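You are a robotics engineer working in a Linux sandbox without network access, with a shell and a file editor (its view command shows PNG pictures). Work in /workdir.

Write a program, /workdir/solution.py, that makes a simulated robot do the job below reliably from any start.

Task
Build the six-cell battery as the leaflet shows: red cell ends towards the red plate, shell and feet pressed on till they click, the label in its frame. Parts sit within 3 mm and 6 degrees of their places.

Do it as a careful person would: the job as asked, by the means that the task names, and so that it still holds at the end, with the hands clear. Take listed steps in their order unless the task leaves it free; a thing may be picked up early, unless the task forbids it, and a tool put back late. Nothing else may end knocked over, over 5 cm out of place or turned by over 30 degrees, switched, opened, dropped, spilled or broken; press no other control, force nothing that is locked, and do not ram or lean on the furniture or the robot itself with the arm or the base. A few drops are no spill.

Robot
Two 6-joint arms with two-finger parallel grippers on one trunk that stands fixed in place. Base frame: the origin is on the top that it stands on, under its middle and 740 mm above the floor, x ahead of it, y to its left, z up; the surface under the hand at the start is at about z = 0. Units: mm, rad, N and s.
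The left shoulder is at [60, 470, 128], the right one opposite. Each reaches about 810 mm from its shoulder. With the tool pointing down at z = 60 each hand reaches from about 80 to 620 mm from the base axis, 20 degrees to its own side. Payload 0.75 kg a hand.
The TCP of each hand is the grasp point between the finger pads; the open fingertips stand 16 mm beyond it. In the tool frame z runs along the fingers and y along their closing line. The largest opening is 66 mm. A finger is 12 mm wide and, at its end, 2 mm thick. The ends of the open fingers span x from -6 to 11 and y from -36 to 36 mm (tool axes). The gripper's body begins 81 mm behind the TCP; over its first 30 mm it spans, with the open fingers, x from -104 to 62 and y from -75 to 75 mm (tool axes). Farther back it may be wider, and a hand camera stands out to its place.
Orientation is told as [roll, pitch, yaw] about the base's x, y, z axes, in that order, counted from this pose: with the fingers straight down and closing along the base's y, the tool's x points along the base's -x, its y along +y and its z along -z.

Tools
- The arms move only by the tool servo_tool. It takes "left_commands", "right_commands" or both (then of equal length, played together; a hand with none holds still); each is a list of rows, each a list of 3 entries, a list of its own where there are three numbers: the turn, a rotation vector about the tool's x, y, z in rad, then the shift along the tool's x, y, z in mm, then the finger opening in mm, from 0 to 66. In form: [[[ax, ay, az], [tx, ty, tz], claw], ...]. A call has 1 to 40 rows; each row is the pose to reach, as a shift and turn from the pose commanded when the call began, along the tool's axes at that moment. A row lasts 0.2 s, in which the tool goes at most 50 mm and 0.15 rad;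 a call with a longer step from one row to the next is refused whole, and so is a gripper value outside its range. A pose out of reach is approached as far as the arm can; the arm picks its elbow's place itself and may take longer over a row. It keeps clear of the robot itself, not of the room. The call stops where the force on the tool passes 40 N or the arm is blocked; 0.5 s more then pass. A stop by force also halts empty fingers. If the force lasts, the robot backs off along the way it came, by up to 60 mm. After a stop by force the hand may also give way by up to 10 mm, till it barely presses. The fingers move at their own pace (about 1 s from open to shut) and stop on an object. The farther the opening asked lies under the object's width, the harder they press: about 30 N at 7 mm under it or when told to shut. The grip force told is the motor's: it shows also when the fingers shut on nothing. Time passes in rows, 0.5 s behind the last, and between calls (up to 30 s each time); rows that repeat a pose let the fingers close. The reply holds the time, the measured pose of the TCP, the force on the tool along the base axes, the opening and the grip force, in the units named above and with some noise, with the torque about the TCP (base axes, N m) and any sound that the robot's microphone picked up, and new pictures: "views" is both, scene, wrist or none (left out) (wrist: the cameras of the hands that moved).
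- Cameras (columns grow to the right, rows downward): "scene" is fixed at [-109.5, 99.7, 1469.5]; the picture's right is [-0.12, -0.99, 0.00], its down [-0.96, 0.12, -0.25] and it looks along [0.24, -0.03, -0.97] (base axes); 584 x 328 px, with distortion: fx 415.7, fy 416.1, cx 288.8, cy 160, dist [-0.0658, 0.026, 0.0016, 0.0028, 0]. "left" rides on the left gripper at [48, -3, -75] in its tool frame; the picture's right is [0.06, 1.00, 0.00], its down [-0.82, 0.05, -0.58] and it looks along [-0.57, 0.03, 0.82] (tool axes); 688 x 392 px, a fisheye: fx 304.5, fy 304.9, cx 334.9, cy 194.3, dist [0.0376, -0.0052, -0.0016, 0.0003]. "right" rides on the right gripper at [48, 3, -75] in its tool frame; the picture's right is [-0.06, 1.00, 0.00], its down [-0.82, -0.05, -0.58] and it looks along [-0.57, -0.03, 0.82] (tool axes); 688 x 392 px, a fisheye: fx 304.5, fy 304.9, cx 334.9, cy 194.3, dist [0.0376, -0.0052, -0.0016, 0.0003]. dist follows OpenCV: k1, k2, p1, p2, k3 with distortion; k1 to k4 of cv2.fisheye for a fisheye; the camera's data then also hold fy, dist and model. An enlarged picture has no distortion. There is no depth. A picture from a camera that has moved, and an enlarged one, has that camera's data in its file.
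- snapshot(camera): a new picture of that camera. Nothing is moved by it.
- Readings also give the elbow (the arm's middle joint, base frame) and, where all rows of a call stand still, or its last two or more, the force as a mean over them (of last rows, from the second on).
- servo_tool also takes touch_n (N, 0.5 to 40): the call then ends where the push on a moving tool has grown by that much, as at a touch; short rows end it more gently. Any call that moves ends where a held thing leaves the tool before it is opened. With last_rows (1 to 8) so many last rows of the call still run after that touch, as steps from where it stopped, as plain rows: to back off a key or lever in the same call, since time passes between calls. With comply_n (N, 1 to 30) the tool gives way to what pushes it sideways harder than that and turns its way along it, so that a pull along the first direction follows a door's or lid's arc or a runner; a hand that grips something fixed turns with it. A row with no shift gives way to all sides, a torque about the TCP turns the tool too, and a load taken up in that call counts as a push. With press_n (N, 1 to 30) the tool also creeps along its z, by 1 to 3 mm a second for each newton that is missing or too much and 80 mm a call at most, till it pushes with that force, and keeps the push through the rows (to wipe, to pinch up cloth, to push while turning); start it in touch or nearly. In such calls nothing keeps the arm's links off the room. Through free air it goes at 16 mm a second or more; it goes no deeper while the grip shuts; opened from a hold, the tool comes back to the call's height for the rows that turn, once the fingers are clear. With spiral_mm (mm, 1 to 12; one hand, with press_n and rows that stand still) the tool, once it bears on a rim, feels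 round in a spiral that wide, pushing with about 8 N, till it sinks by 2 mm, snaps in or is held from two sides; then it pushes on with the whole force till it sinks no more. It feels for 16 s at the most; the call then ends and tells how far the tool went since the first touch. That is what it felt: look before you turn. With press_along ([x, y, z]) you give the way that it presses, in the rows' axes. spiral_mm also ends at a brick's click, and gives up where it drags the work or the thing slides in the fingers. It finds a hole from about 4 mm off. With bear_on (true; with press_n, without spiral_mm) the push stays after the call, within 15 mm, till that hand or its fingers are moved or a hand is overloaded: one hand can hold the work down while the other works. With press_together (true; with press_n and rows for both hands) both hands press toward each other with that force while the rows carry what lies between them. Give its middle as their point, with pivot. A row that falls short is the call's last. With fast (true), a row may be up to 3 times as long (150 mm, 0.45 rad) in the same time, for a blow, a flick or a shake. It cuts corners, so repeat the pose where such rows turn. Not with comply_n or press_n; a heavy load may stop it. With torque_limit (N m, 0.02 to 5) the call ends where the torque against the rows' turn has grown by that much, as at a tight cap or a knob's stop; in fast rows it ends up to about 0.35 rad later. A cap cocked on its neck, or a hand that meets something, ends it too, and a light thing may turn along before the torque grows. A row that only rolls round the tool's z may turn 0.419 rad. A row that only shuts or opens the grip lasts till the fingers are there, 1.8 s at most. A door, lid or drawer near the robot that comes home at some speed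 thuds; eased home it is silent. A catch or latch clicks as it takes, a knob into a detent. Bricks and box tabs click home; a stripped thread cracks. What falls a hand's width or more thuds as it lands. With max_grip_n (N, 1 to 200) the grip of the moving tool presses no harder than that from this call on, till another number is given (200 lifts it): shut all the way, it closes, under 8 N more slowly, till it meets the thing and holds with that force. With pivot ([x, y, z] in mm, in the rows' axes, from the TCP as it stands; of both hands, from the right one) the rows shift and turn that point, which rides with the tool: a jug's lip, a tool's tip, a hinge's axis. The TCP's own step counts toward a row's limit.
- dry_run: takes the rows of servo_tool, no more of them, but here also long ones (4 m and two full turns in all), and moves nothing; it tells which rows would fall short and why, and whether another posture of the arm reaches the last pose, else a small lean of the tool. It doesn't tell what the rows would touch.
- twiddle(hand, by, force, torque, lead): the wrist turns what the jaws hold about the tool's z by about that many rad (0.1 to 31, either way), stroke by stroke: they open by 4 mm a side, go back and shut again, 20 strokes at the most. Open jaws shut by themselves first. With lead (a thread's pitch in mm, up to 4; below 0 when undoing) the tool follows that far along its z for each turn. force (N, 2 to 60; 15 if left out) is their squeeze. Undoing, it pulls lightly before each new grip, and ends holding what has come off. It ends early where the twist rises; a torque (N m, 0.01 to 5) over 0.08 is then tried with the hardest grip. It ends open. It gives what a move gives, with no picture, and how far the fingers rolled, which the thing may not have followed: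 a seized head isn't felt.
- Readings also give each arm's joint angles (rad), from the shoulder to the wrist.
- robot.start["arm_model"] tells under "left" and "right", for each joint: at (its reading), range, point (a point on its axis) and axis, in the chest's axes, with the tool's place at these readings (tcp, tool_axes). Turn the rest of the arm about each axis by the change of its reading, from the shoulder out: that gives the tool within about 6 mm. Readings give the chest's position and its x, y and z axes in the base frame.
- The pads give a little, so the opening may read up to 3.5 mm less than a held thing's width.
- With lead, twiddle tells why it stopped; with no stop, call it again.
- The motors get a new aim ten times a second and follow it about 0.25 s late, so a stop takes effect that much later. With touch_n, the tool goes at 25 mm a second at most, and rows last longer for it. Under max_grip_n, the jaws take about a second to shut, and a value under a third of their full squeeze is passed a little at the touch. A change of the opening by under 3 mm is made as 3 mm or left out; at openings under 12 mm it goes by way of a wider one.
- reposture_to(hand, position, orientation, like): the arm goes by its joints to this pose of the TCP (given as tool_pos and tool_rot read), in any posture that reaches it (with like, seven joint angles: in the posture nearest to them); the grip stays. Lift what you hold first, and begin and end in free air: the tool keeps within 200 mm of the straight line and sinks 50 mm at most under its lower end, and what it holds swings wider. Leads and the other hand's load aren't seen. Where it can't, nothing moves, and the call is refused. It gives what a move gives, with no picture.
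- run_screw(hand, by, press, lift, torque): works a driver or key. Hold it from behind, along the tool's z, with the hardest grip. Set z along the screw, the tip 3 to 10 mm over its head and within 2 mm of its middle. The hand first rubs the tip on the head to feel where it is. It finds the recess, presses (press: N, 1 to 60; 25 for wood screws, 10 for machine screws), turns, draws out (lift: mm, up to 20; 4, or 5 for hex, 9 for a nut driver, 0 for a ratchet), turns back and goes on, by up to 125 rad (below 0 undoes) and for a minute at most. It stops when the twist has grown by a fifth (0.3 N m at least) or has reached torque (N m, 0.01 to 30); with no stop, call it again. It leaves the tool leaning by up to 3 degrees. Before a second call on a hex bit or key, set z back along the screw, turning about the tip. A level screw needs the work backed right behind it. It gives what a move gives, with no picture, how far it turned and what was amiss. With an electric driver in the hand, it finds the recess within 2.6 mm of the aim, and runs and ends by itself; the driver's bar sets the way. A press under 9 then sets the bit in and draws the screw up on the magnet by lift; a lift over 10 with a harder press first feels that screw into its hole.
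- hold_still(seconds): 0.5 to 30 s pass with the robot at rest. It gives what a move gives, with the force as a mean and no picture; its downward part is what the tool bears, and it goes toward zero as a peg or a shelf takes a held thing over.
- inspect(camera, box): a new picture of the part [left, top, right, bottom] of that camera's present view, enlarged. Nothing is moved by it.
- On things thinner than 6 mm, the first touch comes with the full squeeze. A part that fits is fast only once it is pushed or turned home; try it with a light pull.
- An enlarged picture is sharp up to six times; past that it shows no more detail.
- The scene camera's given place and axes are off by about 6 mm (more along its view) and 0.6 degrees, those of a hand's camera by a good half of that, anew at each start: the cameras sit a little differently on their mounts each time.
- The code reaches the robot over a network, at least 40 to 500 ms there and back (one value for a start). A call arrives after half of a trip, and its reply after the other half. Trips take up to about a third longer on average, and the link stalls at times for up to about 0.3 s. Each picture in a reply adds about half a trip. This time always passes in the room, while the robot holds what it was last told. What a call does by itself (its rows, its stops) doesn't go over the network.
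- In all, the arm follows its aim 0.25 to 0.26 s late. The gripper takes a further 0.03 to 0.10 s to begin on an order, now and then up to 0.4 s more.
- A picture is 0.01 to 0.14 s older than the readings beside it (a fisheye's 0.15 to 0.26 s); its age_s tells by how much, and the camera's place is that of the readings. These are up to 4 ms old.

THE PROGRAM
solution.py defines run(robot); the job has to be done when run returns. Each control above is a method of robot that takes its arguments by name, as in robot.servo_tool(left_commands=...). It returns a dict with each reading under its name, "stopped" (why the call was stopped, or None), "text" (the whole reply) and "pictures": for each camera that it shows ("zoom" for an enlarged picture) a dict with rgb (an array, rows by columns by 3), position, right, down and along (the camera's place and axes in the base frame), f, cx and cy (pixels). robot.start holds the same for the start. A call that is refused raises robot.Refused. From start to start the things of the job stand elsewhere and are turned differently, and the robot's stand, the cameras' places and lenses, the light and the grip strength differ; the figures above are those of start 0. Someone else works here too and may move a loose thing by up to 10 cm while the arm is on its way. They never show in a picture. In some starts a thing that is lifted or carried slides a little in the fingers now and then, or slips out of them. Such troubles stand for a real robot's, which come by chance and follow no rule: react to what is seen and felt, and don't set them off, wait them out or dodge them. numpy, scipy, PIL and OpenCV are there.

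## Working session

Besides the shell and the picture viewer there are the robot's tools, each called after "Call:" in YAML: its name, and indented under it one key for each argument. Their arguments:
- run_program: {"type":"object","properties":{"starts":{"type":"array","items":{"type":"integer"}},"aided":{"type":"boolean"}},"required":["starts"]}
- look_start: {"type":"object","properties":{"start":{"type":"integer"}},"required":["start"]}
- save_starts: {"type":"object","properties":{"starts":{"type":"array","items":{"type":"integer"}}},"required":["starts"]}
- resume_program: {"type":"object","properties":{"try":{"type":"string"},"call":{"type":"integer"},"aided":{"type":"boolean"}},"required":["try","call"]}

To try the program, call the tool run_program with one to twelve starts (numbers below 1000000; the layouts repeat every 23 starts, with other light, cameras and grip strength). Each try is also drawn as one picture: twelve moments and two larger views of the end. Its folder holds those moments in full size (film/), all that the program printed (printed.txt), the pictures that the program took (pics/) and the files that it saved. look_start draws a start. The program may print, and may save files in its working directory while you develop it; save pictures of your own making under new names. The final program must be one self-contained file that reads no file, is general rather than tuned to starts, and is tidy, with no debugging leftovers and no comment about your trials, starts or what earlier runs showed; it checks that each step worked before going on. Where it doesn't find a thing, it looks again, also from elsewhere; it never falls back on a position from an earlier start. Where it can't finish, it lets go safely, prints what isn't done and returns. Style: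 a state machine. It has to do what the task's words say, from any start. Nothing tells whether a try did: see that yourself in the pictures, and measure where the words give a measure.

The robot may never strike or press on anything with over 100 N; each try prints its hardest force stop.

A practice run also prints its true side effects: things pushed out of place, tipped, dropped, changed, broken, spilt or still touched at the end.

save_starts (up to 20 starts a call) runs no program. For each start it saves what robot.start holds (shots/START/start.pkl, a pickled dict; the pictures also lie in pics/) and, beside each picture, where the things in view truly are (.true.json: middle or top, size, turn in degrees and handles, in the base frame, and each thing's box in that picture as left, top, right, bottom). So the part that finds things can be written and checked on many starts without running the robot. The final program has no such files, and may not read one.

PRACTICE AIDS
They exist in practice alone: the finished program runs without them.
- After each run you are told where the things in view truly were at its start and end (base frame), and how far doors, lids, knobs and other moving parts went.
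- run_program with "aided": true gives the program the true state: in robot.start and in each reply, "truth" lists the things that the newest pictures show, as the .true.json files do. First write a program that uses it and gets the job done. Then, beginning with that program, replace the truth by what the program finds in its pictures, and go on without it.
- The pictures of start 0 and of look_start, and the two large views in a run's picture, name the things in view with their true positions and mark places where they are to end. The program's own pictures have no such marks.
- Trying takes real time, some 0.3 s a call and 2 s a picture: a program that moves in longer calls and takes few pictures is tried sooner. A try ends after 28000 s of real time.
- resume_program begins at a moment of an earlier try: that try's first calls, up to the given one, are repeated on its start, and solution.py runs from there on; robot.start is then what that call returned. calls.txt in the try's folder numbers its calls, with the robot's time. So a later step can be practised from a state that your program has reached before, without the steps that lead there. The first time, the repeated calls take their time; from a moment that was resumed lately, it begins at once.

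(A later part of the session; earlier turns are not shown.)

```bash
cd /workdir && cat dev/src/20_arm.py dev/src/10_geometry.py
```

```text
# --------------------------------------------------------------------------- arms

JOINTS = [0, 1, 3, 4, 5, 6]
LINK_MASS = np.array([0.0, 0.8, 0.6, 0.3, 0.3, 0.8])
WRIST_TO_TCP = 200.0
REACH = 592.0
FULL_SQUEEZE = 200.0
STIFFNESS = np.array([60.0, 280.0, 240.0, 40.0, 105.0, 40.0])  # N m per rad
CAMERAS = {'left': nudge((48.0, -2.9, -74.6, -0.4897, -0.4616, 1.4597)),
           'right': nudge((48.0, 2.9, -74.6, -0.4687, -0.4981, 1.5746))}


class Trouble(Exception):
    """A step did not work out."""


class Chain:
    """The kinematics of one arm, from the robot's own model."""

    def __init__(self, start, side):
        model = start['arm_model'][side]
        chest = pose(start['chest position'], orthonormal(np.array(start['chest axes']).T))
        self.home = np.array(model['at'])[JOINTS]
        self.limits = np.array(model['range'])[JOINTS]
        self.points = apply(chest, np.array(model['point'])[JOINTS])
        self.axes = unit(np.array(model['axis'])[JOINTS] @ chest[:3, :3].T)
        self.tool = chest @ pose(model['tcp'], orthonormal(np.array(model['tool_axes']).T))
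        self.shoulder = self.points[1]

    def corrected(self, offsets, shift):
        """The chain whose joints truly stand that much further than they read, and which is shifted as a whole."""
        other = copy.copy(self)
        other.home, other.points, other.tool = self.home - offsets, self.points + shift, shifted(self.tool, shift)
        other.shoulder = other.points[1]
        return other

    def links(self, joints):
        """The tool's pose, and a point on each joint's axis with that axis."""
        turn, shift = np.eye(3), np.zeros(3)
        points, axes = np.empty((6, 3)), np.empty((6, 3))
        for j in range(6):
            points[j], axes[j] = turn @ self.points[j] + shift, turn @ self.axes[j]
            turn = turn @ rotation(self.axes[j] * (joints[j] - self.home[j]))
            shift = points[j] - turn @ self.points[j]
        return pose(shift, turn) @ self.tool, points, axes

    def forward(self, joints):
        return self.links(joints)[0]

    def jacobian(self, joints):
        tool, points, axes = self.links(joints)
        return tool, np.vstack([np.cross(axes, tool[:3, 3] - points).T, axes.T])

    def solve(self, target, seed):
        """The joint angles near seed that reach target, or None."""
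        joints = np.array(seed, float)
        scale = np.array([1, 1, 1, WRIST_TO_TCP, WRIST_TO_TCP, WRIST_TO_TCP])
        for _ in range(40):
            tool, slope = self.jacobian(joints)
            error = scale * np.r_[target[:3, 3] - tool[:3, 3], rotation_vector(target[:3, :3] @ tool[:3, :3].T)]
            if np.abs(error).max() < 0.01:
                return joints
            slope = slope * scale[:, None]
            step = np.linalg.solve(slope.T @ slope + np.eye(6), slope.T @ error)
            joints += step * min(1.0, 0.5 / np.abs(step).max())
        return None

    def wrist(self, target):
        return target[:3, 3] - WRIST_TO_TCP * target[:3, 2] - self.shoulder

    def allows(self, joints, spare):
        margin = 0.1 + 0.15 * spare
        return (joints > self.limits[:, 0] + margin).all() and (joints < self.limits[:, 1] - margin).all()

    def posture(self, target, spare=1.0):
        """The usual posture (elbow up, forearm not flipped) for a pose, with some reach to spare; or None."""
        wrist = self.wrist(target)
        if np.linalg.norm(wrist) > REACH - 12 * spare or np.hypot(wrist[0], wrist[1]) < 110 + 15 * spare:
            return None
        seed = self.home.copy()
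        seed[0] = np.arctan2(wrist[1], wrist[0]) * self.axes[0, 2]
        tool, _, axes = self.links(seed)
        seed[5] += rotation_vector(target[:3, :3] @ tool[:3, :3].T) @ axes[5]
        joints = self.solve(target, seed)
        if joints is None:
            return None
        joints[5] = wrap(joints[5])
        return joints if self.allows(joints, spare) and abs(joints[3]) < 2.2 else None

    def drawn_in(self, target):
        """That pose, shifted level towards the shoulder as far as it takes to reach it."""
        wrist = self.wrist(target)
        excess = np.hypot(*wrist[:2]) - np.sqrt((REACH - 6) ** 2 - wrist[2] ** 2)
        return shifted(target, -max(excess, 0) * unit(wrist * (1, 1, 0)))

    def gravity(self, joints):
        """The torque (N m) of the arm's own weight on each joint."""
        tool, points, axes = self.links(joints)
        centres = np.vstack([(points[:5] + points[1:]) / 2, apply(tool, (-10, 0, -100))])
        moments = np.cumsum((LINK_MASS[:, None] * centres)[::-1], 0)[::-1]
        masses = np.cumsum(LINK_MASS[::-1])[::-1]
        return np.sum(np.cross(moments - masses[:, None] * points, -0.00981 * UP) * axes, 1)


class Arm:
    """One arm. Its poses are true ones: the readings corrected by the calibration."""

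    def __init__(self, robot, side):
        self.robot, self.side = robot, side
        self.sign = 1 if side == 'left' else -1
        self.model = Chain(robot.start, side)
        self.chain, self.mount = self.model, CAMERAS[side]
        self.bias = np.zeros((2, 6))
        self.claw, self.held, self.in_hand, self.sounds = 66.0, None, None, ''
        self.gaps, self.gap, self.cast = [], np.zeros(6), np.zeros(2)
        self.read(robot.start)
        self.lens = self.view(robot.start['pictures'][side])
        self.command, self.synced = self.joints.copy(), False

    # ---- readings and pictures

    def read(self, reply):
        self.reply, self.sounds = reply, self.sounds + str(reply.get('heard', ''))
        roll, pitch, yaw = reply[self.side + '_tool_rot']
        rough = np.array(reply[self.side + '_joint angles'])[JOINTS]
        self.told = tool_pose(reply[self.side + '_tool_pos'], yaw, pitch, roll)
        fine = self.model.solve(pose(self.told[:3, 3] + self.gap[:3], rotation(self.gap[3:]) @ self.told[:3, :3]), rough)
        self.joints = rough if fine is None or np.abs(fine - rough).max() > 0.03 else fine
        self.width = reply[self.side + '_gripper_width']
        self.force = np.array(reply[self.side + '_contact_force'], float)
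        return reply

    @property
    def pose(self):
        return self.chain.forward(self.joints)

    def view(self, picture):
        """Places a picture; the first after a move also tells how the pictures' poses differ from the readings."""
        view = View(picture)
        tool = view.read @ inverse(CAMERAS[self.side])
        if self.told is not None:
            self.gaps.append(np.r_[(tool - self.told)[:3, 3], rotation_vector(tool[:3, :3] @ self.told[:3, :3].T)])
            self.gap, self.told = np.median(self.gaps, 0), None
        joints = self.model.solve(tool, self.joints)
        self.joints = self.joints if joints is None else joints
        view.arm, view.joints, view.width, view.cast = self, self.joints.copy(), self.width, self.cast
        view.tool = self.pose
        view.pose = view.tool @ self.mount
        return view

    def look(self):
        return self.view(self.robot.snapshot(camera=self.side)['pictures'][self.side])

    def zoom(self, box):
        return self.view(self.robot.inspect(camera=self.side, box=[int(v) for v in box])['pictures']['zoom'])

    def zoom_on(self, points, margin=10.0):
        """A picture of these points and a margin round them, enlarged if they leave room for that."""
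        self.lens.pose = self.pose @ self.mount
        size = np.array(self.lens.rgb.shape[1::-1]) - 1
        pixels = np.clip(self.lens.project(points), 0, size)
        half = np.ptp(pixels, axis=0).max() / 2 + margin / self.lens.pixel_size(points.mean(0))
        if half > 0.65 * size[1]:
            return self.look()
        half = np.clip(half, size[0] / 12, size[1] / 2)
        middle = np.clip((pixels.min(0) + pixels.max(0)) / 2, half, size - half)
        return self.zoom([*(middle - half), *(middle + half)])

    # ---- motion

    def sync(self):
        """Gives the arm an absolute aim, so that the commanded pose is known again."""
        self.command = self.joints + self.lag(self.joints, np.zeros(6))
        aim = self.model.forward(self.command)
        angles = Rotation.from_matrix(aim[:3, :3] @ DOWN).as_euler('xyz')
        self.read(self.robot.reposture_to(hand=self.side, position=aim[:3, 3].tolist(), orientation=angles.tolist(),
                                          like=self.reply[self.side + '_joint angles']))
        self.synced = True

    def lag(self, joints, direction):
        """How far the command has to lead each joint, at rest (0) or moving (-1 or 1)."""
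        load = self.chain.gravity(joints)
        rest = np.array([0, -2.9, -1.4, -5, -5, 0]) * load
        band = np.array([3, 6 + 1.5 * abs(load[1]), 6, 2, 3, 2.5])
        learnt = np.where(direction > 0, self.bias[1], self.bias[0]) * np.abs(direction) + \
            self.bias.mean(0) * (1 - np.abs(direction))
        return (rest + band * direction) / 1000 + learnt

    def play(self, commands, **options):
        """Sends a list of commanded joint angles as rows of servo_tool."""
        if not self.synced:
            self.sync()
        commands = self.paced(commands)
        for first in range(0, len(commands), 40):
            origin = inverse(self.model.forward(self.command))
            steps = [origin @ self.model.forward(joints) for joints in commands[first:first + 40]]
            rows = [[rotation_vector(step[:3, :3]).tolist(), step[:3, 3].tolist(), float(self.claw)] for step in steps]
            reply = self.read(self.robot.servo_tool(**{self.side + '_commands': rows}, **options))
            self.command = commands[first + len(rows) - 1]
            if reply['stopped']:
                self.synced = False
                raise Trouble(reply['stopped'])
        return reply

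    def paced(self, commands):
        """Splits steps that are too long for one row."""
        result, last = [], self.command
        for joints in commands:
            step = inverse(self.chain.forward(last)) @ self.chain.forward(joints)
            size = max(np.linalg.norm(step[:3, 3]) / 45, np.linalg.norm(rotation_vector(step[:3, :3])) / 0.13)
            count = max(1, int(np.ceil(size)))
            result += [last + (joints - last) * (k + 1) / count for k in range(count)]
            last = joints
        return result

    def follow(self, path, free=True):
        """Runs along joint angles, with the command leading by what friction holds back."""
        before, commands = self.joints, []
        for joints in path:
            moving = np.abs(joints - before) > 0.0012
            direction = np.where(moving, np.sign(joints - before), 0)
            before = np.where(moving, joints, before)
            commands.append(joints + self.lag(joints, direction))
        self.play(commands + [commands[-1], path[-1] + self.lag(path[-1], 0.3 * direction)])
        if np.linalg.norm((self.chain.forward(path[-1]) - self.pose)[:3, 3]) > 18:
            self.synced = False
            raise Trouble('the %s arm fell short' % self.side)
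        if free:
            miss = np.clip(path[-1] - self.joints, -0.008, 0.008)
            for j in np.flatnonzero(direction):
                self.bias[int(direction[j] > 0), j] += 0.3 * miss[j]
            self.bias = np.clip(self.bias, -0.015, 0.015)

    def line(self, target, step=30.0, start=None, arc=False):
        """Joint angles along the way to target, straight or else round the shoulder."""
        first = self.joints if start is None else start
        last = self.chain.posture(target, 0.0)
        if last is None:
            raise Trouble('a pose is out of reach of the %s arm' % self.side)
        origin = self.chain.forward(first)
        length = np.linalg.norm(target[:3, 3] - origin[:3, 3])
        turn = np.abs((last - first)[3:]).sum() + abs(last[0] - first[0])
        count = max(1, int(np.ceil(max(length / step, turn / 0.16))))
        path = []
        for k in range(1, count + 1):
            share = k / count
            joints = first + (last - first) * share
            place = origin[:3, 3] + (target[:3, 3] - origin[:3, 3]) * share
            straight = None if arc else self.chain.solve(pose(place, self.chain.forward(joints)[:3, :3]), joints)
            usable = straight is not None and np.abs(straight - joints).max() < 0.6 and self.chain.allows(straight, 0.0)
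            path.append(straight if usable else joints)
        return path

    def move(self, target, step=30.0, free=True):
        self.follow(self.line(target, step), free)

    def settle(self, target, across=0.4, height=1.2, turn=0.008, tries=8):
        """Corrects until the tool is that near to target; the demands ease a little with each try."""
        for attempt in range(tries):
            error = (self.pose - target)[:3, 3]
            twist = np.abs(rotation_vector(self.pose[:3, :3] @ target[:3, :3].T)).max()
            if max(np.abs(error[:2]).max() / across, abs(error[2]) / height, twist / turn) < 1 + 0.07 * attempt:
                break
            self.move(target, 4.0)

    def above(self, target):
        return (self.pose - target)[2, 3]

    def descend(self, target, step=3.0):
        """Goes down to target in short steps, urging a little where it stalls; tells how far above it the tool was held up."""
        give, urge = np.sum(self.chain.jacobian(self.joints)[1][2] ** 2 / STIFFNESS) / 1000, 0.0
        while self.above(target) > 0.7 and urge <= 6:
            before = self.above(target)
            self.move(shifted(target, UP * (max(before - step, 0) - urge * give)), 1.6, free=False)
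            urge = urge + 2 if before - self.above(target) < 0.25 * min(step, before) else urge // 2
        return self.above(target)

    def push(self, target, force):
        """Leads the command so that the tool, at target's place and its present height, pushes straight down."""
        joints = self.line(shifted(target, UP * self.above(target)))[-1]
        torque = self.chain.jacobian(joints)[1][2] * -force / 1000
        command = joints + self.lag(joints, np.sign(torque) * (np.abs(torque) > 0.3)) + torque / STIFFNESS
        return self.play([command] * 2)

    def grip(self, opening, squeeze=FULL_SQUEEZE):
        self.claw = float(np.clip(opening, 0, 66))
        if not self.synced:
            self.sync()
        self.play([self.command] * 2, max_grip_n=squeeze)
"""Builds the six-cell battery with two soft arms and their hand cameras."""
import copy
from collections import namedtuple
from itertools import product

import cv2
import numpy as np
from scipy.spatial import ConvexHull
from scipy.spatial.transform import Rotation

# --------------------------------------------------------------------------- geometry
# Poses are 4 x 4 matrices; lengths are in mm and angles in rad.

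DOWN = np.diag([-1.0, 1.0, -1.0])
UP = np.array([0.0, 0.0, 1.0])


def rotation(vector):
    return cv2.Rodrigues(np.asarray(vector, float))[0]


def rotation_vector(matrix):
    return Rotation.from_matrix(matrix).as_rotvec()


def pose(place=(0, 0, 0), axes=None):
    result = np.eye(4)
    result[:3, 3] = place
    if axes is not None:
        result[:3, :3] = axes
    return result


def flat_pose(x, y, z, yaw):
    return pose((x, y, z), rotation((0, 0, yaw)))


def tool_pose(place, yaw=0.0, pitch=0.0, roll=0.0):
    """The hand pointing down, leant by roll and pitch and then turned by yaw."""
    return pose(place, Rotation.from_euler('xyz', (roll, pitch, yaw)).as_matrix() @ DOWN)


def inverse(frame):
    return pose(-frame[:3, :3].T @ frame[:3, 3], frame[:3, :3].T)


def apply(frame, points):
    return np.asarray(points, float) @ frame[:3, :3].T + frame[:3, 3]


def nudge(six):
    """The pose of a shift (first three numbers) and a rotation vector (last three)."""
    return pose(six[:3], rotation(six[3:]))


def shifted(frame, shift):
    return pose(frame[:3, 3] + shift, frame[:3, :3])


def angle_between(frame, other):
    return np.arccos(np.clip((np.sum(frame[:3, :3] * other[:3, :3]) - 1) / 2, -1, 1))


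def yaw_of(frame):
    return np.arctan2(frame[1, 0], frame[0, 0])


def wrap(angle):
    return (angle + np.pi) % (2 * np.pi) - np.pi


def unit(vector):
    vector = np.asarray(vector, float)
    return vector / np.maximum(np.linalg.norm(vector, axis=-1, keepdims=True), 1e-12)


def orthonormal(matrix):
    left, _, right = np.linalg.svd(matrix)
    return left @ right


def ramp(value, width):
    return np.clip(value / width, 0, 1)


def grid(xs, ys, zs):
    return np.stack(np.meshgrid(xs, ys, zs, indexing='ij'), -1).reshape(-1, 3).astype(float)


def least_squares(residuals, start, steps=6, delta=1e-4):
    """Gauss-Newton; residuals(x) gives the robust residuals first and the priors second."""
    x = np.array(start, float)
    for step in range(steps):
        data, prior = residuals(x)
        value = np.r_[data, prior]
        slope = np.array([(np.concatenate(residuals(x + delta * e)) - value) / delta for e in np.eye(len(x))]).T
        width = max(1.0, 30.0 / 3 ** step)
        weight = np.r_[1 / np.sqrt(1 + (data / width) ** 2), np.ones(len(prior))]
        x -= np.linalg.lstsq(slope * weight[:, None], value * weight, rcond=None)[0]
    return x
```

```bash
cd /workdir && cat dev/src/35_parts.py dev/src/40_bench.py
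```

```text
# --------------------------------------------------------------------------- the parts
# Each part's frame lies in its middle, with x along it and z up as it sits in the battery.

def block_shape(half, details):
    """A box; details(y) gives the edges and spots of the face at y, and details(None) those of the top."""
    half = np.array(half, float)
    faces = {key: details(key) for key in (half[1], -half[1], None)}

    def shape(eye):
        sight = unit(eye * (0, 1, 1) + 1e-6)
        shown = [faces[np.sign(eye[1]) * half[1]]] if abs(sight[1]) > 0.2 else []
        shown += [faces[None]] if sight[2] > 0.2 or not shown else []
        spots = [(name, points, weight / len(shown)) for _, marks in shown for name, points, weight in marks]
        aside = np.array([0, sight[2], -sight[1]]) * (np.abs(sight[:0:-1]) @ half[1:] + 3)
        beside = [way * aside + (share * half[0], 0, 0) for way in (1, -1) for share in (-0.9, 0, 0.9)]
        spots.append((spots[0][0], np.vstack([grid((-half[0] - 6, half[0] + 6), (0,), (0,)), beside]), -0.7))
        return np.vstack([box_edges(eye, half)] + [edges for edges, _ in shown]), spots
    return shape


def plate_shape(colour):
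    along = (-18, -14, -10, -6, 6, 10, 14, 18)

    def details(y):
        if y is None:
            return np.vstack([segment((x, -2, 9), (x, 2, 9)) for x in (-3, 3)]), [(colour, grid(along, (0,), (9,)), 1.0)]
        edges = [panel(-16.3, 16.3, y, -5, 5)] + [segment((x, y, 5), (x, y, 9)) for x in (-3, 3)]
        return np.vstack(edges), [(colour, np.vstack([grid(along, (y,), (7,)), grid((-18.4, 18.4), (y,), (-4, 2))]), 1.0)]
    return block_shape((20.5, 2, 9), details)


def connector_details(y):
    bounds, between = grid((-13.5, 0, 13.5), (-0.6, 0.6), (0,)).sum(1), (-17, -11.2, -6.7, -2.2, 2.2, 6.7, 11.2, 17)
    if y is None:
        return np.vstack([segment((x, -3, 9), (x, 3, 9)) for x in bounds]), [('yellow', grid(between, (0,), (9,)), 1.0)]
    return np.vstack([segment((x, y, -1), (x, y, 9)) for x in bounds]), [('yellow', grid(between, (y,), (-5, 5)), 1.0)]


def board_details(y):
    chips = [(-7, 7, -5.5, 3.5)] + [(way * left, way * right, low, high) for way in (1, -1) for left, right, low, high in
                                    ((47, 57, -7, 7), (34, 40, 2, 8), (17, 27, -6.5, 0.5))]
    if y is None:
        edges = [segment((x, side * 0.8, high), (x, side * 2.9, high)) for side in (1, -1) for *ends, _, high in chips for x in ends]
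        return np.vstack(edges), [('green', grid(np.linspace(-58, 58, 12), (0,), (9,)), 1.0)]
    edges = [panel(left, right, np.sign(y) * 2.9, low, high) for left, right, low, high in chips]
    bare = np.vstack([grid((-31, -23, -12, 0, 12, 23, 31), (y,), (7.5,)), grid((-44, -31, -12, 12, 31, 44), (y,), (0,))])
    return np.vstack(edges), [('green', bare, 1.0)]


def cell_shape(eye):
    edges = [flanks(eye, -31, 26, 9), ring(eye, 25, 9), ring(eye, -32.3, 8.8, -1), ring(eye, 32, 8.8, 1)]
    sight = unit(eye * (0, 1, 1) + 1e-6)
    aside = np.cross((1, 0, 0), sight)

    def band(xs, across):
        return np.array([(x, 0, 0) + a * aside + np.sqrt(max(81 - a * a, 0)) * sight for x in xs for a in across])
    outside = np.vstack([band((-24, -8, 8), (-13, 13)), [(-42, 0, 0)]])
    return np.vstack(edges), [('teal', band(np.linspace(-28, 20, 7), (-6.5, 0, 6.5)), 0.6),
                              ('red', band((28.5,), (-5, 0, 5)), 0.4), ('teal', outside, -0.5)]


def foot_shape(eye):
    swap = [2, 0, 1]
    back = [1, 2, 0, 4, 5, 3]
    rings = [ring(eye[swap], *circle) for circle in ((4, 6.8, 1), (2.7, 8, 1), (-4, 8, -1))]
    edges = np.vstack(rings + [flanks(eye[swap], -4, 2.7, 8)])[:, back]
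    sight = unit(eye)
    aside = unit(np.cross(sight, (0.1, 0.2, 1)))
    circle = np.array([np.cos(a) * aside + np.sin(a) * np.cross(sight, aside) for a in np.arange(10) * np.pi / 5])
    return edges, [('dark', np.vstack([3.5 * circle, 6 * aside, -6 * aside]), 1.0), ('darker', 13 * circle, -1.0)]


def frame_shape(eye):
    """The label's frame on the upper shell."""
    return np.vstack([rectangle(48.2, 21.1, 0), rectangle(49.35, 22.25, 0)]), [('paler', rectangle(48.8, 21.7, 0)[:, :3], 1.0)]


def shell_shape(eye):
    lines = frame_shape(eye)[0] + (0, 0, 7.5, 0, 0, 0)
    inside = grid(np.linspace(-105, 105, 9), (-25.5, -10, 10, 25.5), (7.5,))
    outside = np.vstack([grid(np.linspace(-100, 100, 6), (-42, 42), (0,)), grid((-125, 125), (-15, 15), (0,))])
    return np.vstack([box_edges(eye, (111.9, 28.9, 7.4)), lines]), [('grey', inside, 1.0), ('grey', outside, -0.4)]


def label_shape(eye):
    margin = np.vstack([grid((-42, 42), (-14, 0, 14), (0,)), grid(np.linspace(-30, 30, 5), (-17,), (0,))])
    dispenser = np.vstack([grid((0, 20, 40), (-45, -27, 27, 45), (0,)), grid((55, 75), (-30, 0, 30), (0,))])
    return rectangle(45, 19, 0), [('white', margin, 1.0), ('white', dispenser, -0.7), ('blue', dispenser, -0.7)]


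def leaflet_shape(eye):
    return polygon(apply(LEAFLET_SHEET, [(0, -210, -148), (0, 210, -148), (0, 210, 148), (0, -210, 148)])), []


UPRIGHT = ((0, 0, 0),)
EITHER_WAY = UPRIGHT + ((0, 0, 2),)
UP_OR_FLAT = UPRIGHT + ((1, 0, 0), (-1, 0, 0))
LEAFLET_SHEET = pose(axes=rotation((0, 0.46, 0))) @ pose((0, 0, 148))


class Kind:
    """A sort of part."""

    def __init__(self, name, half, shape, colour, gaps, sure, rests=UP_OR_FLAT, spins=2, tips=2.5, shifts=(0, 8, -8),
                 squeeze=FULL_SQUEEZE, squash=2.5, entry=14.0, release=1.5, play=2.0, force=24.0):
        self.name, self.half, self.shape = name, np.array(half, float), shape
        self.colour, self.gaps = colour, gaps  # the colour that gives it away, and the width of gaps in that colour
        self.sure = sure  # the least score of a close picture that does show it
        self.rests = [rotation(np.pi / 2 * np.array(rest)) for rest in rests]  # the ways it may lie
        self.spins = [flat_pose(0, 0, 0, 2 * np.pi * k / spins) for k in range(spins)]  # turns that leave it the same
        self.tips, self.shifts = tips, shifts  # the fingertips take it at this height, at one of these places along it
        self.squeeze, self.squash = squeeze, squash  # held properly, with that force, it reads at most this much thinner than it is
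        self.entry, self.release = entry, release  # it is lined up, and let go, this far over its seat
        self.play = play  # held up by less than this, it has entered its seat
        self.force = force  # the most that it is pressed with

    def height(self, axes):
        """How high its middle is when it lies like that on the bench."""
        return self.half[2] if self is CELL else np.abs(axes[2]) @ self.half

    def corners(self, frame):
        return apply(frame, grid((-1, 1), (-1, 1), (-1, 1)) * self.half)


BLACK_PLATE = Kind('black plate', (20.5, 2, 9), plate_shape('dark'), 'dark', 11, 0.8)
WHITE_PLATE = Kind('white plate', (20.5, 2, 9), plate_shape('cream'), 'cream', 12, 0.7)
RED_PLATE = Kind('red plate', (20.5, 2, 9), plate_shape('red'), 'red', 12, 0.8)
BOARD = Kind('board', (60, 3, 9), block_shape((60, 0.8, 9), board_details), 'green', 15, 0.65,
             shifts=(0, 14, -14, 25, -25), squash=5.0)
CONNECTOR = Kind('connector', (20, 3, 9), block_shape((20, 3, 9), connector_details), 'yellow', 4, 0.8, play=5.0, force=32.0)
CELL = Kind('cell', (32.5, 9, 9), cell_shape, 'teal', 4, 0.88, EITHER_WAY, spins=1, tips=-3.0, shifts=(0, 7, -7, 14, -14),
            squash=2.0, entry=24.0, release=8.5, play=3.0)
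SHELL = Kind('upper shell', (112, 29, 7.5), shell_shape, 'grey', 1, 0.8, UPRIGHT, tips=0.5, shifts=(0, 12, -12, 26, -26, 40, -40),
             squash=4.0, entry=15.0, release=1.0, play=4.0, force=36.0)
FOOT = Kind('foot', (8, 8, 4), foot_shape, 'dark', 4, 0.95, UPRIGHT, spins=12, tips=-2.0, shifts=(0,),
            squeeze=12.0, squash=5.5, entry=7.5, release=0.0, play=3.5, force=36.0)
LABEL = Kind('label', (45, 19, 0.1), label_shape, 'white', 1, 0.8, EITHER_WAY)
PLATES = (BLACK_PLATE, WHITE_PLATE, RED_PLATE)


def patches(view, kind, height):
    """Poses on a level plane where patches of a kind's colour suggest it; a patch that is too short may be either end."""
    mask = (view.colour(kind.colour) > 0.45).astype(np.uint8)
    scale = view.focal[0] / (view.height + 30 - height)
    if kind in (SHELL, LABEL):
        mask = cv2.morphologyEx(mask, cv2.MORPH_CLOSE, disc(5 * scale))
        mask = cv2.morphologyEx(mask, cv2.MORPH_OPEN, disc(kind.half[1] * scale))
    count, labels = cv2.connectedComponents(cv2.dilate(mask, disc(kind.gaps * scale)))
    stride = 1 + len(rows) // 40000
    rows, columns = rows[::stride], columns[::stride]
    points = view.on_plane(np.c_[columns, rows], height)
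    shown = view.sees(points) & (np.abs(points[:, :2] - (300, 0)) < (420, 760)).all(1)
    points, numbers = points[shown, :2].astype(np.float32), labels[rows, columns][shown]
    for number in np.flatnonzero(np.bincount(numbers, minlength=count) >= 8):
        middle, sides, angle = cv2.minAreaRect(points[numbers == number])
        lacking = 2 * kind.half[0] - max(sides)
        if -32 < lacking < kind.half[0] and min(sides) < 2 * kind.half[1:].max() + 32:
            patch = flat_pose(*middle, height, np.radians(angle) + (sides[1] > sides[0]) * np.pi / 2)
            for shift in (lacking / 2, -lacking / 2) if abs(lacking) > 22 else (0,):
                yield patch @ pose((shift, 0, 0))


def disc(size):
    size = 2 * int(size / 2) + 1
    return cv2.getStructuringElement(cv2.MORPH_ELLIPSE, (size, size))


def spread_of(kind, shift):
    """How far a part's pose may be from a guess that is good to about that shift."""
    turn = shift / max(kind.half[0], 15)
    return shift, shift, shift, 0.003 if kind is CELL else min(0.02 * shift, shift / kind.half[1]), turn, turn


def locate(view, kind, guess):
    """The best fit for a part that should be near a guess."""
    support = guess[2, 3] - kind.height(guess[:3, :3])
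    fits = find(view, kind, lambda place: np.linalg.norm((place - guess[:3, 3])[:2]) < 25 + kind.half[0] / 2,
                support if support > 10 else 3.0)
    return max(fits + [Fit(kind.shape, [view], guess, spread_of(kind, 3.0)).run()], key=lambda fit: fit.score)


def find(view, kind, wanted=lambda place: True, support=3.0):
    """Fits for the things of that kind which one picture shows."""
    found = []
    for patch in patches(view, kind, support + kind.half[2]):
        if wanted(patch[:3, 3]):
            size = max(kind.half[0], 15)
            spread = (3.5, 2.5 + size / 50, 2.5, 0.03, 2.5 / size, 3.5 / size)
            guesses = [pose((*patch[:2, 3], support + kind.height(rest)), patch[:3, :3] @ rest) for rest in kind.rests]
            found.append(max((Fit(kind.shape, [view], guess, spread, patch[:3, :3]).run(480, 2) for guess in guesses),
                             key=lambda fit: fit.score))
    return found
# --------------------------------------------------------------------------- what stands on the bench

DISPENSER_TOP = 75.0
SHELL_TOP = 31.0
CARRY = 72.0


class Part:
    def __init__(self, kind, frame, score):
        self.kind, self.pose, self.score, self.seat = kind, frame, score, None
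        self.failures = []  # the arms that have failed to take it, each with its tool's pose

    @property
    def place(self):
        return self.pose[:3, 3]

    @property
    def toppled(self):
        return abs(self.pose[2, 2]) < 0.55

    def box(self):
        return Box(self.pose, self.kind.half, 1.0)

    def wariness(self, arm, tool):
        """The cost of taking it in a way that is like one that has failed."""
        return sum(4 + 10 * ramp(0.3 - angle_between(tool, tried), 0.3) for other, tried in self.failures if other is arm)


class Seat:
    """A part's place in the battery, in the jig's frame."""

    def __init__(self, step, kind, x, y, z, yaw=0.0):
        self.step, self.kind, self.pose = step, kind, flat_pose(x, y, z, yaw)
        self.part, self.pressed = None, False


def leaflet_seats():
    """The seats in the leaflet's order."""
    plates = zip((BLACK_PLATE, WHITE_PLATE, WHITE_PLATE, RED_PLATE), (-105, -35, 35, 105))
    return ([Seat(2, kind, x, -4.0, 19, np.pi / 2) for kind, x in plates]
            + [Seat(3, BOARD, -30, 22.25, 19), Seat(3, CONNECTOR, 70, 22.25, 19)]
            + [Seat(4, CELL, bay, lane, 19) for bay in BAYS[::-1] for lane in LANES[::-1]]
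            + [Seat(5, SHELL, 0, 0.45, SHELL_TOP - 7.5)]
            + [Seat(6, FOOT, x, 0.45, SHELL_TOP + 4) for x in (-90, 90)]
            + [Seat(7, LABEL, 0, 0.45, SHELL_TOP)])


class Box:
    """Something to keep away from by a margin."""

    def __init__(self, frame, half, margin):
        self.place, self.inverse, self.half, self.margin = frame[:3, 3], inverse(frame), np.array(half, float), margin

    def clearance(self, points):
        outside = np.abs(apply(self.inverse, points)) - self.half
        return np.linalg.norm(np.maximum(outside, 0), axis=-1) + np.minimum(outside.max(-1), 0) - self.margin


FINGER_SKIN = np.array([(x, y, TIP[2] - up) for up in (0, 3, 6, 10, 15, 22, 30, 38, 45, 52, 60, 75)
                        for x in np.linspace(-2 - 0.36 * up, 8 + 0.19 * up, 4) for y in (0.1 * up, 1.5 + 0.46 * up)])
HAND_SKIN = np.vstack([grid((-40, -6, 28), np.linspace(-78, 78, 9), (-75, -105)), grid((38, 62), (-22, 0, 22), (-72, -100)),
                       grid((-120, -90, -60), (-25, 0, 25), (-94, -145)), grid((-35, 35), (-35, 35), (-160, -200, -235))])


def hand_points(tool, width):
    """Points on the skin of the hand; those of the fingers come first."""
    finger = FINGER_SKIN + (0, width / 2, 0)
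    return apply(tool, np.vstack([finger, finger * (1, -1, 1), HAND_SKIN]))


def hand_boxes(tool):
    """The fingers, the rail, the cameras and the wrist of a hand."""
    return [Box(tool @ pose(middle), half, 5) for middle, half in (((0, 0, -30), (20, 30, 46)), ((-6, 0, -90), (34, 78, 15)),
                                                                   ((-29, 0, -110), (91, 25, 38)), ((0, 0, -190), (35, 35, 45)))]


class Bench:
    """The parts, the seats and all that the hands must keep clear of."""

    CELLS = grid(np.arange(-100, 760, 5), np.arange(-700, 700, 5), (0,)).reshape(172, 280, 3)

    def __init__(self):
        self.jig, self.parts, self.seats = None, [], leaflet_seats()
        self.walls, self.snags = [], []
        self.bare, self.top = np.zeros(self.CELLS.shape[:2], np.float32), None
        self.fixtures = {'trunk': Box(pose(), (0, 0, 600), 42), 'flange': Box(pose(), (48, 48, 16), 3)}

    def note_arm(self, arm):
        foot = pose(arm.chain.shoulder * (1, 1, 0))
        self.fixtures[arm.side + ' plate'] = Box(foot, (92, 92, 20), 5)
        self.fixtures[arm.side + ' base'] = Box(foot, (0, 0, 135), 118)

    def goal(self, seat):
        return self.jig @ seat.pose

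    def seated(self, seat, frame):
        """The pose of its seat, if a part at that pose lies in it; else None."""
        ends = grid((-seat.kind.half[0], seat.kind.half[0]), (0,), (0,) if seat.kind is CELL else (0, seat.kind.half[2]))
        goals = (self.goal(seat) @ spin for spin in seat.kind.spins)
        return next((goal for goal in goals if np.abs(apply(goal, ends) - apply(frame, ends)).max() < 2.8), None)

    def loose(self, kind):
        return [part for part in self.parts if part.kind is kind and part.seat is None]

    def open_seats(self, kind):
        return [seat for seat in self.seats if seat.kind is kind and seat.part is None]

    def is_fitted(self, kind, place):
        return any(part.seat and part.kind is kind and np.linalg.norm((part.place - place)[:2]) < 9 for part in self.parts)

    def in_jig(self, place):
        return (np.abs(apply(inverse(self.jig), place)[:2]) < (128, 45)).all()

    def may_lie(self, place):
        """Whether a part could lie loose there."""
        return self.top.clearance(place) < 0 and all(box.clearance(place) + box.margin > 3 for box in self.fixtures.values())

    def boxes(self, ignore=(), jig=True):
        boxes = list(self.fixtures.values()) + self.walls + self.snags + [part.box() for part in self.parts if part not in ignore]
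        if jig and self.jig is not None:
            boxes += [Box(self.jig, (112, 29, 22), 1), Box(self.jig, (126, 43, 14), 1)]
        return boxes

    def clearance(self, tool, width, boxes, load=None):
        """The least room that the hand, and the points of its load, have at that pose."""
        points = hand_points(tool, width)
        room = min(points[:, 2].min() + 2, points[2 * len(FINGER_SKIN):, 2].min() - 12)
        points = points if load is None else np.vstack([points, apply(tool, load)])
        near = [box for box in boxes if box.clearance(tool[:3, 3]) < 260]
        return min([room] + [box.clearance(points).min() for box in near])

    def fixture_room(self, tool, width):
        points = hand_points(tool, width)
        return min(box.clearance(points).min() for box in self.fixtures.values())

    def note_bare(self, view):
        """Marks where the picture shows the bare bench."""
        blue = view.sample('blue', view.project(self.CELLS), 0) * view.sees(self.CELLS)
        self.bare = np.maximum(self.bare, blue * (np.linalg.norm(self.CELLS - view.pose[:3, 3], axis=2) < 1.8 * view.height))

    def is_bare(self, points):
        return lookup(self.bare, ((points - self.CELLS[0, 0]) / 5)[..., 1::-1]) > 0.5

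    def find_edges(self):
        """The bench's top is the box round the largest bare patch; the room's walls are behind it and on its right."""
        mask = cv2.morphologyEx((self.bare > 0.5).astype(np.uint8), cv2.MORPH_OPEN, disc(3))
        labels = cv2.connectedComponents(mask)[1]
        if not labels.any():
            raise Trouble('the bench is not seen')
        points = self.CELLS[labels == 1 + np.bincount(labels.ravel())[1:].argmax()]
        self.top = Box(pose((points.max(0) + points.min(0)) / 2), np.ptp(points, axis=0) / 2 + 100 * UP, 0)
        self.walls = [Box(pose((points[:, 0].max() + 110, 0, 0)), (100, 900, 900), 0),
                      Box(pose((0, points[:, 1].min() - 150, 0)), (900, 100, 900), 0)]

    def find_leaflet(self, views):
        """The leaflet hides a long strip of the bench, with bare bench before it and at its ends."""
        hidden = grid((10, 50, 90), np.linspace(-200, 200, 21), (0,))
        bare = np.vstack([grid((-12,), np.linspace(-200, 200, 21), (0,)), grid((10, 30, 50, 70, 90), (-225, 225), (0,))])
        frames = np.array([flat_pose(x, y, 0, yaw) for x, y, yaw in grid(range(350, 650, 10), range(-460, 470, 10), (-0.2, 0, 0.2))])
        share = [self.is_bare(carried(frames, points)).mean(1) for points in (bare, hidden)]
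        guess = frames[np.argmax(share[0] - 2 * share[1])]
        fit = Fit(leaflet_shape, views, guess, (6, 10, 2, 0.003, 0.03, 0.04)).run(600)
        if fit.lines > 0.3:
            self.fixtures['leaflet'] = Box(fit.pose @ LEAFLET_SHEET @ pose((5, 0, 0)), (5, 210, 149), 8)
            self.fixtures['stand'] = Box(fit.pose @ pose((100, 0, 0)), (95, 210, 16), 3)
        return fit

    def note_dispenser(self, label):
        level = flat_pose(*label[:2, 3], 0, yaw_of(label))
        self.fixtures['dispenser'] = Box(level @ pose((36, 0, 0)), (54, 58, DISPENSER_TOP), 4)
        self.fixtures['peel bar'] = Box(level @ pose((-18, 0, 0)), (5, 50, DISPENSER_TOP), 1.5)
        self.fixtures['overhang'] = Box(level @ pose((-30, 0, 0)), (15, 19, DISPENSER_TOP + 1), 6)

    def note_snags(self, places):
        """Places where something unseen held up the fingertips."""
        self.snags += [Box(pose(place), (0, 0, 0), 3) for place in places]

    def overlapping(self, kind, frame):
        """The loose parts that lie where a part of that kind would at that pose."""
        box = Box(frame, kind.half, 3)
        return [part for part in self.parts if part.seat is None and (part.kind is LABEL) == (kind is LABEL)
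                and (min(part.box().clearance(frame[:3, 3]) - 2, box.clearance(part.place)) < 0
                     or part.kind is kind and np.linalg.norm((part.place - frame[:3, 3])[:2]) < 13)]

    def note(self, kind, fit):
        """Takes in a sighting: a new part, or a better pose for a known one."""
        others = self.overlapping(kind, fit.pose)
        if not any(part.score >= fit.score + 0.25 * (part.kind is not kind) for part in others):
            self.forget([part for part in others if fit.score > part.score + 0.25 * (part.kind is not kind)])
            self.parts.append(Part(kind, fit.pose, fit.score))

    def forget(self, parts):
        self.parts = [part for part in self.parts if part not in parts]
```

```bash
cd /workdir && cat dev/src/25_fit.py && cat dev/src/15_pictures.py
```

```text
# --------------------------------------------------------------------------- fitting shapes to pictures
# A shape is a function of the eye's place in the thing's own frame. It gives the edges seen from there,
# as points with their directions, and spots: (colour, points, weight) that should have that colour, or
# with a negative weight should not.

def segment(a, b, spacing=3.0):
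    a, b = np.array(a, float), np.array(b, float)
    count = int(np.clip(np.linalg.norm(b - a) / spacing, 4, 14))
    shares = (np.arange(count)[:, None] + 0.8) / (count + 0.6)
    return np.hstack([a + (b - a) * shares, np.tile(unit(b - a), (count, 1))])


def polygon(corners):
    return np.vstack([segment(corners[k - 1], corners[k]) for k in range(len(corners))])


def rectangle(x, y, z):
    return polygon([(x, y, z), (-x, y, z), (-x, -y, z), (x, -y, z)])


def panel(left, right, y, low, high):
    """An upright rectangle."""
    return polygon([(left, y, low), (right, y, low), (right, y, high), (left, y, high)])


def box_edges(eye, half):
    """The edges of a box that border on a face turned to the eye."""
    edges = []
    for along in range(3):
        u, v = (along + 1) % 3, (along + 2) % 3
        for su in (1, -1):
            for sv in (1, -1):
                if su * eye[u] > half[u] or sv * eye[v] > half[v]:
                    ends = np.zeros((2, 3))
                    ends[:, u], ends[:, v], ends[:, along] = su * half[u], sv * half[v], (-half[along], half[along])
                    edges.append(segment(*ends))
    return np.vstack(edges)


def ring(eye, x, radius, facing=0):
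    """The part in sight of a circle round the x axis; all of it, if it is an end (facing 1 or -1) turned to the eye."""
    angles = np.arange(20) * np.pi / 10 + np.arctan2(eye[2], eye[1])
    out = np.c_[0 * angles, np.cos(angles), np.sin(angles)]
    edges = np.hstack([out * radius + (x, 0, 0), np.cross((1, 0, 0), out)])
    return edges if facing * (eye[0] - x) > 0 else edges[out @ eye > radius + 0.15 * np.hypot(*eye[1:])]


def flanks(eye, first, last, radius):
    """The two outlines of a cylinder round the x axis."""
    bearing, spread = np.arctan2(eye[2], eye[1]), np.arccos(min(1.0, radius / np.hypot(*eye[1:])))
    sides = [radius * np.array([np.cos(bearing + way * spread), np.sin(bearing + way * spread)]) for way in (1, -1)]
    return np.vstack([segment((first, *side), (last, *side)) for side in sides])


def outline(shape, view, frame):
    """The edges and spots of a shape at that pose which this picture shows, and their share of all."""
    edges, spots = shape(apply(inverse(frame), view.pose[:3, 3]))
    shown = view.sees(apply(frame, edges[:, :3]))
    spots = [(name, points[view.sees(apply(frame, points))], weight / len(points)) for name, points, weight in spots]
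    return edges[shown], [spot for spot in spots if len(spot[1])], shown.mean()


def carried(frames, points):
    return np.einsum('nij,kj->nki', frames[:, :3, :3], points) + frames[:, None, :3, 3]


def match(view, edges, spots, frames, blur):
    """How well the picture bears out the edges, and the colours, at each of many poses."""
    level = int(np.clip(np.round(np.log2(max(blur / view.pixel_size(frames[0, :3, 3]), 1e-3))), 0, 5))
    lines = np.zeros(len(frames))
    if len(edges):
        pixels = view.project(carried(frames, edges[:, :3]))
        way = unit(view.project(carried(frames, edges[:, :3] + edges[:, 3:])) - pixels)
        seen = view.sample('edges', pixels, level)
        agree = seen[..., 0] * (way[..., 1] ** 2 - way[..., 0] ** 2) - seen[..., 1] * 2 * way[..., 0] * way[..., 1]
        lines = np.tanh(2.5 * agree).clip(min=-0.1).mean(1)
    colours = sum(weight * view.sample(name, view.project(carried(frames, points)), max(level - 1, 0)).sum(1)
                  for name, points, weight in spots)
    return lines, colours + np.zeros(len(frames))


def rating(shape, view, frame):
    lines, colours = match(view, *outline(shape, view, frame)[:2], frame[None], 0.3)
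    return lines[0] + 0.5 * colours[0]


def nearest_edges(view, edges, frame, reach):
    """For each model edge point the nearest clear edge across it: its pixel, the way across, and a weight."""
    pixels = view.project(apply(frame, edges[:, :3]))
    way = unit(view.project(apply(frame, edges[:, :3] + edges[:, 3:])) - pixels)
    across = way[:, ::-1] * (1, -1)
    steps = np.arange(-np.ceil(reach) - 2, np.ceil(reach) + 3)
    line = pixels[:, None] + across[:, None] * steps[:, None]
    profile = sum(lookup(view.smooth(), line + shift * way[:, None]) for shift in (-1.5, 0, 1.5)) / 3
    slope = np.linalg.norm(profile[:, 2:] - profile[:, :-2], axis=2) / (3.5 * (profile.mean((1, 2))[:, None] + 30))
    left, middle, right = slope[:, :-2], slope[:, 1:-1], slope[:, 2:]
    strength = middle ** 2 / (middle ** 2 + FAINT ** 2) * ((middle >= left) & (middle > right))
    best = np.arange(len(edges)), (strength * middle ** 0.3 * np.exp(-(steps[2:-2] / reach) ** 2)).argmax(1)
    offset = steps[2:-2][best[1]] + ((left - right) / (2 * np.minimum(left - 2 * middle + right, -1e-9)))[best].clip(-1, 1)
    return pixels + across * offset[:, None], across, strength[best]


class Fit:
    """A search for a shape's pose round a guess. Spread (shifts, then turns) is along the given axes."""

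    def __init__(self, shape, views, guess, spread, axes=None):
        self.shape, self.guess, self.spread = shape, guess, np.array(spread, float)
        self.axes = rotation((0, 0, yaw_of(guess))) if axes is None else axes
        self.views = [view for view in views if outline(shape, view, guess)[2] > 0.3]
        self.pose, self.lines, self.colours, self.score = guess, 0.0, 0.0, -1.0

    def poses(self, x):
        steps = np.atleast_2d(x) * self.spread
        frames = np.tile(self.guess, (len(steps), 1, 1))
        frames[:, :3, :3] = Rotation.from_rotvec(steps[:, 3:] @ self.axes.T).as_matrix() @ self.guess[:3, :3]
        frames[:, :3, 3] += steps[:, :3] @ self.axes.T
        return frames

    def rate(self, x, blur):
        frames = self.poses(x)
        marks = np.mean([match(view, *outline(self.shape, view, frames[0])[:2], frames, blur) for view in self.views], 0)
        return marks[0] + 0.5 * marks[1] - 0.006 * np.sum(np.atleast_2d(x) ** 2, 1), marks

    def polish(self, x, reaches=(1.5, 1.0, 0.6, 0.4, 0.4)):
        """Draws the shape's edges on to the pictures' ones, which are sought within these distances."""
        for reach in reaches:
            frames = self.poses(np.vstack([x, x + 1e-3 * np.eye(6)]))
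            rows = [np.c_[np.eye(6), x]]
            for view in self.views:
                edges = outline(self.shape, view, frames[0])[0]
                if len(edges):
                    size = view.pixel_size(frames[0, :3, 3])
                    width = max(reach / size, 1.5)
                    found, across, strength = nearest_edges(view, edges, frames[0], width)
                    miss = np.sum((view.project(carried(frames, edges[:, :3])) - found) * across, 2)
                    weight = strength / np.sqrt(1 + (2.5 * miss[0] / width) ** 2) / np.hypot(0.8, 0.25 / size)
                    rows.append(np.c_[(miss[1:] - miss[0]).T / 1e-3, miss[0]] * weight[:, None])
            rows = np.vstack(rows)
            x = x - np.linalg.lstsq(rows[:, :6], rows[:, 6], rcond=None)[0]
        return x

    def run(self, count=1500, finalists=4):
        if not self.views:
            return self
        random = np.random.default_rng(0)
        size = np.abs(self.shape(np.array([0.0, 30.0, 200.0]))[0][:, :3]).max()
        width = max(self.spread[:3].max(), 0.6 * size * self.spread[3:].max())
        x, scale = np.vstack([np.zeros(6), 1.2 * random.normal(size=(count, 6))]), 1.0
        while True:
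            x = x[np.argsort(-self.rate(x, 0.35 * scale * width)[0])[:24]]
            if scale * width < 1.5:
                break
            scale *= 0.4
            x = np.vstack([x, np.repeat(x, count // 48, 0) + scale * random.normal(size=(count // 48 * 24, 6))])
        starts = []
        for candidate in x:
            if len(starts) < finalists and all(np.abs(candidate - other).max() * width > 1.0 for other in starts):
                starts.append(candidate)
        for start in starts + [np.zeros(6)]:
            found = self.polish(start)
            score, marks = self.rate(found, 0.3)
            if score[0] > self.score:
                self.pose, self.score, (self.lines, self.colours) = self.poses(found)[0], score[0], marks[:, 0]
        return self
# --------------------------------------------------------------------------- pictures

FAINT = 0.015
TIP = np.array([3.0, 0.0, 16.2])
FINGER = np.vstack([grid((-2, 8), (0, 1.5), (16.2,)), grid((-30,), (7.5, 27), (-57,)), grid((29,), (5, 28), (-52,)),
                    grid((-20, 18), (5, 24), (-33,)), grid((-20, 22), (8, 40), (-80,))])
FINGER_FACES = ConvexHull(FINGER).equations


# A pixel's tones: the logarithms of red over green and of blue over green, the brightness, the brightness over
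# that of the surroundings, and how much less blue than these it is.
Tones = namedtuple('Tones', 'r b light ratio warmth')


def neutral(t, within=0.15):
    return ramp(within - np.hypot(t.r, t.b), 0.08)


COLOURS = {
    'teal': lambda t: ramp(-t.r - 1.6 * np.maximum(t.b + 0.03, 0) - 0.08, 0.12) * ramp(t.b + 0.15, 0.08),
    'green': lambda t: ramp(-t.r - 0.06, 0.1) * ramp(-t.b - 0.05, 0.1),
    'red': lambda t: ramp(t.r - 0.4, 0.15) * ramp(t.b + 0.4 * t.r + 0.02, 0.1),
    'yellow': lambda t: ramp(-t.b - 1.5 * np.abs(t.r - 0.02) - 0.13, 0.15),
    'blue': lambda t: ramp(-t.r - 0.08, 0.06) * ramp(t.b + 0.35 * t.r + 0.01, 0.04),
    'dark': lambda t: neutral(t, 0.24) * np.maximum(ramp(75 - t.light, 30), ramp(0.72 - t.ratio, 0.2)),
    'darker': lambda t: neutral(t, 0.24) * ramp(0.78 - t.ratio, 0.2),
    'paler': lambda t: ramp(t.ratio - 1.1, 0.25),
    'grey': lambda t: neutral(t, 0.155) * ramp(t.light - 55, 25) * ramp(190 - t.light, 25),
    'white': lambda t: neutral(t, 0.155) * ramp(t.light - 130, 30),
    'cream': lambda t: (ramp(t.warmth - 0.012, 0.02) * ramp(-t.b - 0.03, 0.03) * ramp(t.b + 0.25, 0.05)
                        * ramp(0.11 - np.abs(t.r - 0.03), 0.04) * ramp(t.light - 45, 25)),
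}


def lookup(image, pixels):
    pixels = np.asarray(pixels, np.float32)
    table = pixels.reshape(len(pixels), -1, 2)
    values = cv2.remap(image, table, None, cv2.INTER_LINEAR, borderMode=cv2.BORDER_REPLICATE)
    return values.reshape(pixels.shape[:-1] + image.shape[2:])


def blocked(faces, eye, points):
    """Whether the sight lines from eye to the points pass through a convex body."""
    height, slope = faces[:, :3] @ eye + faces[:, 3], (points - eye) @ faces[:, :3].T
    crossing = -height / np.where(np.abs(slope) < 1e-9, 1e-9, slope)
    enters = np.where(slope < 0, crossing, 0).max(-1)
    return enters < np.where(slope >= 0, crossing, 1).min(-1).clip(max=1)


class View:
    """A hand camera's picture, with its lens and the camera's pose."""

    def __init__(self, picture):
        self.rgb = np.ascontiguousarray(picture['rgb'])
        self.focal = np.array([picture['f'], picture.get('fy', picture['f'])], float)
        self.centre = np.array([picture['cx'], picture['cy']], float)
        self.fisheye = np.array(picture['dist'], float) if picture.get('model') == 'fisheye' else None
        axes = orthonormal(np.array([picture['right'], picture['down'], picture['along']], float).T)
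        self.read = pose(picture['position'], axes)
        self.pose, self.height = self.read, max(self.read[2, 3], 100.0)
        self.tool, self.width, self.cast, self.maps = None, 66.0, np.zeros(2), {}

    def _bend(self, angle):
        k, square = self.fisheye, angle * angle
        return 1 + square * (k[0] + square * (k[1] + square * (k[2] + square * k[3])))

    def project(self, points, camera=None):
        camera = self.pose if camera is None else camera
        local = (np.asarray(points, float) - camera[:3, 3]) @ camera[:3, :3]
        if self.fisheye is None:
            scale = 1 / np.maximum(local[..., 2], 1e-3)
        else:
            radius = np.hypot(local[..., 0], local[..., 1]) + 1e-12
            angle = np.minimum(np.arctan2(radius, local[..., 2]), 1.7)
            scale = angle * self._bend(angle) / radius
        return local[..., :2] * scale[..., None] * self.focal + self.centre

    def rays(self, pixels):
        flat = (np.asarray(pixels, float) - self.centre) / self.focal
        if self.fisheye is None:
            depth = np.ones(flat.shape[:-1])
        else:
            radius = np.linalg.norm(flat, axis=-1) + 1e-12
            angle = radius
            for _ in range(6):
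                angle = radius / self._bend(angle)
            depth = radius / np.tan(angle)
        return unit(np.concatenate([flat, depth[..., None]], -1)) @ self.pose[:3, :3].T

    def on_plane(self, pixels, height):
        """Where the rays through these pixels meet the level plane at that height."""
        rays = self.rays(pixels)
        reach = (height - self.pose[2, 3]) / np.minimum(rays[..., 2], -1e-3)
        return self.pose[:3, 3] + rays * reach[..., None]

    def pixel_size(self, point):
        return np.linalg.norm(point - self.pose[:3, 3]) / self.focal[0]

    def sees(self, points):
        """Which points are in the picture and not behind a finger."""
        pixels = self.project(points)
        inside = ((pixels > 3) & (pixels < np.array(self.rgb.shape[1::-1]) - 4)).all(-1)
        inside &= unit(points - self.pose[:3, 3]) @ self.pose[:3, 2] > 0.5
        if self.tool is not None:
            to_tool = inverse(self.tool)
            for side in (1, -1):
                mirror = np.array([1, side, 1])
                shift = np.array([0, self.width / 2, 0])
                inside &= ~blocked(FINGER_FACES, apply(to_tool, self.pose[:3, 3]) * mirror - shift,
                                   apply(to_tool, points) * mirror - shift)
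        return inside

    def in_hand(self):
        """The same picture, placed in the tool's frame."""
        other = copy.copy(self)
        other.pose, other.tool = inverse(self.tool) @ self.pose, np.eye(4)
        return other

    def smooth(self):
        if 'smooth' not in self.maps:
            self.maps['smooth'] = cv2.GaussianBlur(self.rgb.astype(np.float32), (0, 0), 0.6 if self.fisheye is not None else 1.1)
        return self.maps['smooth']

    def colour(self, name):
        """How well each pixel matches a colour, from 0 to 1."""
        if name not in self.maps:
            self.maps[name] = COLOURS[name](self.tones()).astype(np.float32)
        return self.maps[name]

    def surroundings(self, image):
        """The median of a map of 0 to 255 over some 40 mm round each pixel."""
        scale = min(self.height / self.focal[0] / 2, 1.0)
        small = cv2.resize(image, None, fx=scale, fy=scale, interpolation=cv2.INTER_AREA)
        return cv2.resize(cv2.medianBlur(np.clip(small + 0.5, 0, 255).astype(np.uint8), 21).astype(np.float32), image.shape[::-1])

    def tones(self):
        if 'tones' not in self.maps:
            logs, light = np.log(self.smooth() + 8), self.smooth().mean(2)
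            red, blue = logs[..., 0] - logs[..., 1] - self.cast[0], logs[..., 2] - logs[..., 1] - self.cast[1]
            self.maps['tones'] = Tones(red, blue, light, (light + 10) / (self.surroundings(light) + 10),
                                       (self.surroundings(128 + 400 * blue) - 128) / 400 - blue)
        return self.maps['tones']

    def edges(self):
        """Thin edges, as their strength times the cosine and the sine of twice their direction."""
        if 'edges' not in self.maps:
            image = self.smooth()
            level = 8 * (cv2.blur(image, (5, 5)).mean(2, keepdims=True) + 30)
            dx, dy = cv2.Sobel(image, cv2.CV_32F, 1, 0) / level, cv2.Sobel(image, cv2.CV_32F, 0, 1) / level
            double = np.dstack([(dx * dx - dy * dy).mean(2), (2 * dx * dy).mean(2)])
            power, angle = np.linalg.norm(double, axis=2), np.arctan2(double[..., 1], double[..., 0]) / 2
            rows, columns = np.indices(power.shape, np.float32)
            crest = np.ones(power.shape, bool)
            for way in (1, -1):
                crest &= power >= cv2.remap(power, columns + way * np.cos(angle), rows + way * np.sin(angle), cv2.INTER_LINEAR)
            self.maps['edges'] = double * (crest / (power + FAINT ** 2))[..., None]
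        return self.maps['edges']

    def sample(self, name, pixels, level):
        """A colour's or the edges' map at these pixels, blurred over about 2 ** level pixels."""
        if (name, 0) not in self.maps:
            self.maps[name, 0] = cv2.GaussianBlur(self.edges() if name == 'edges' else self.colour(name), (0, 0), 0.8)
        for k in range(1, level + 1):
            if (name, k) not in self.maps:
                self.maps[name, k] = cv2.pyrDown(self.maps[name, k - 1]) * (1.7 if name == 'edges' else 1)
        return lookup(self.maps[name, level], pixels / 2 ** level)
```

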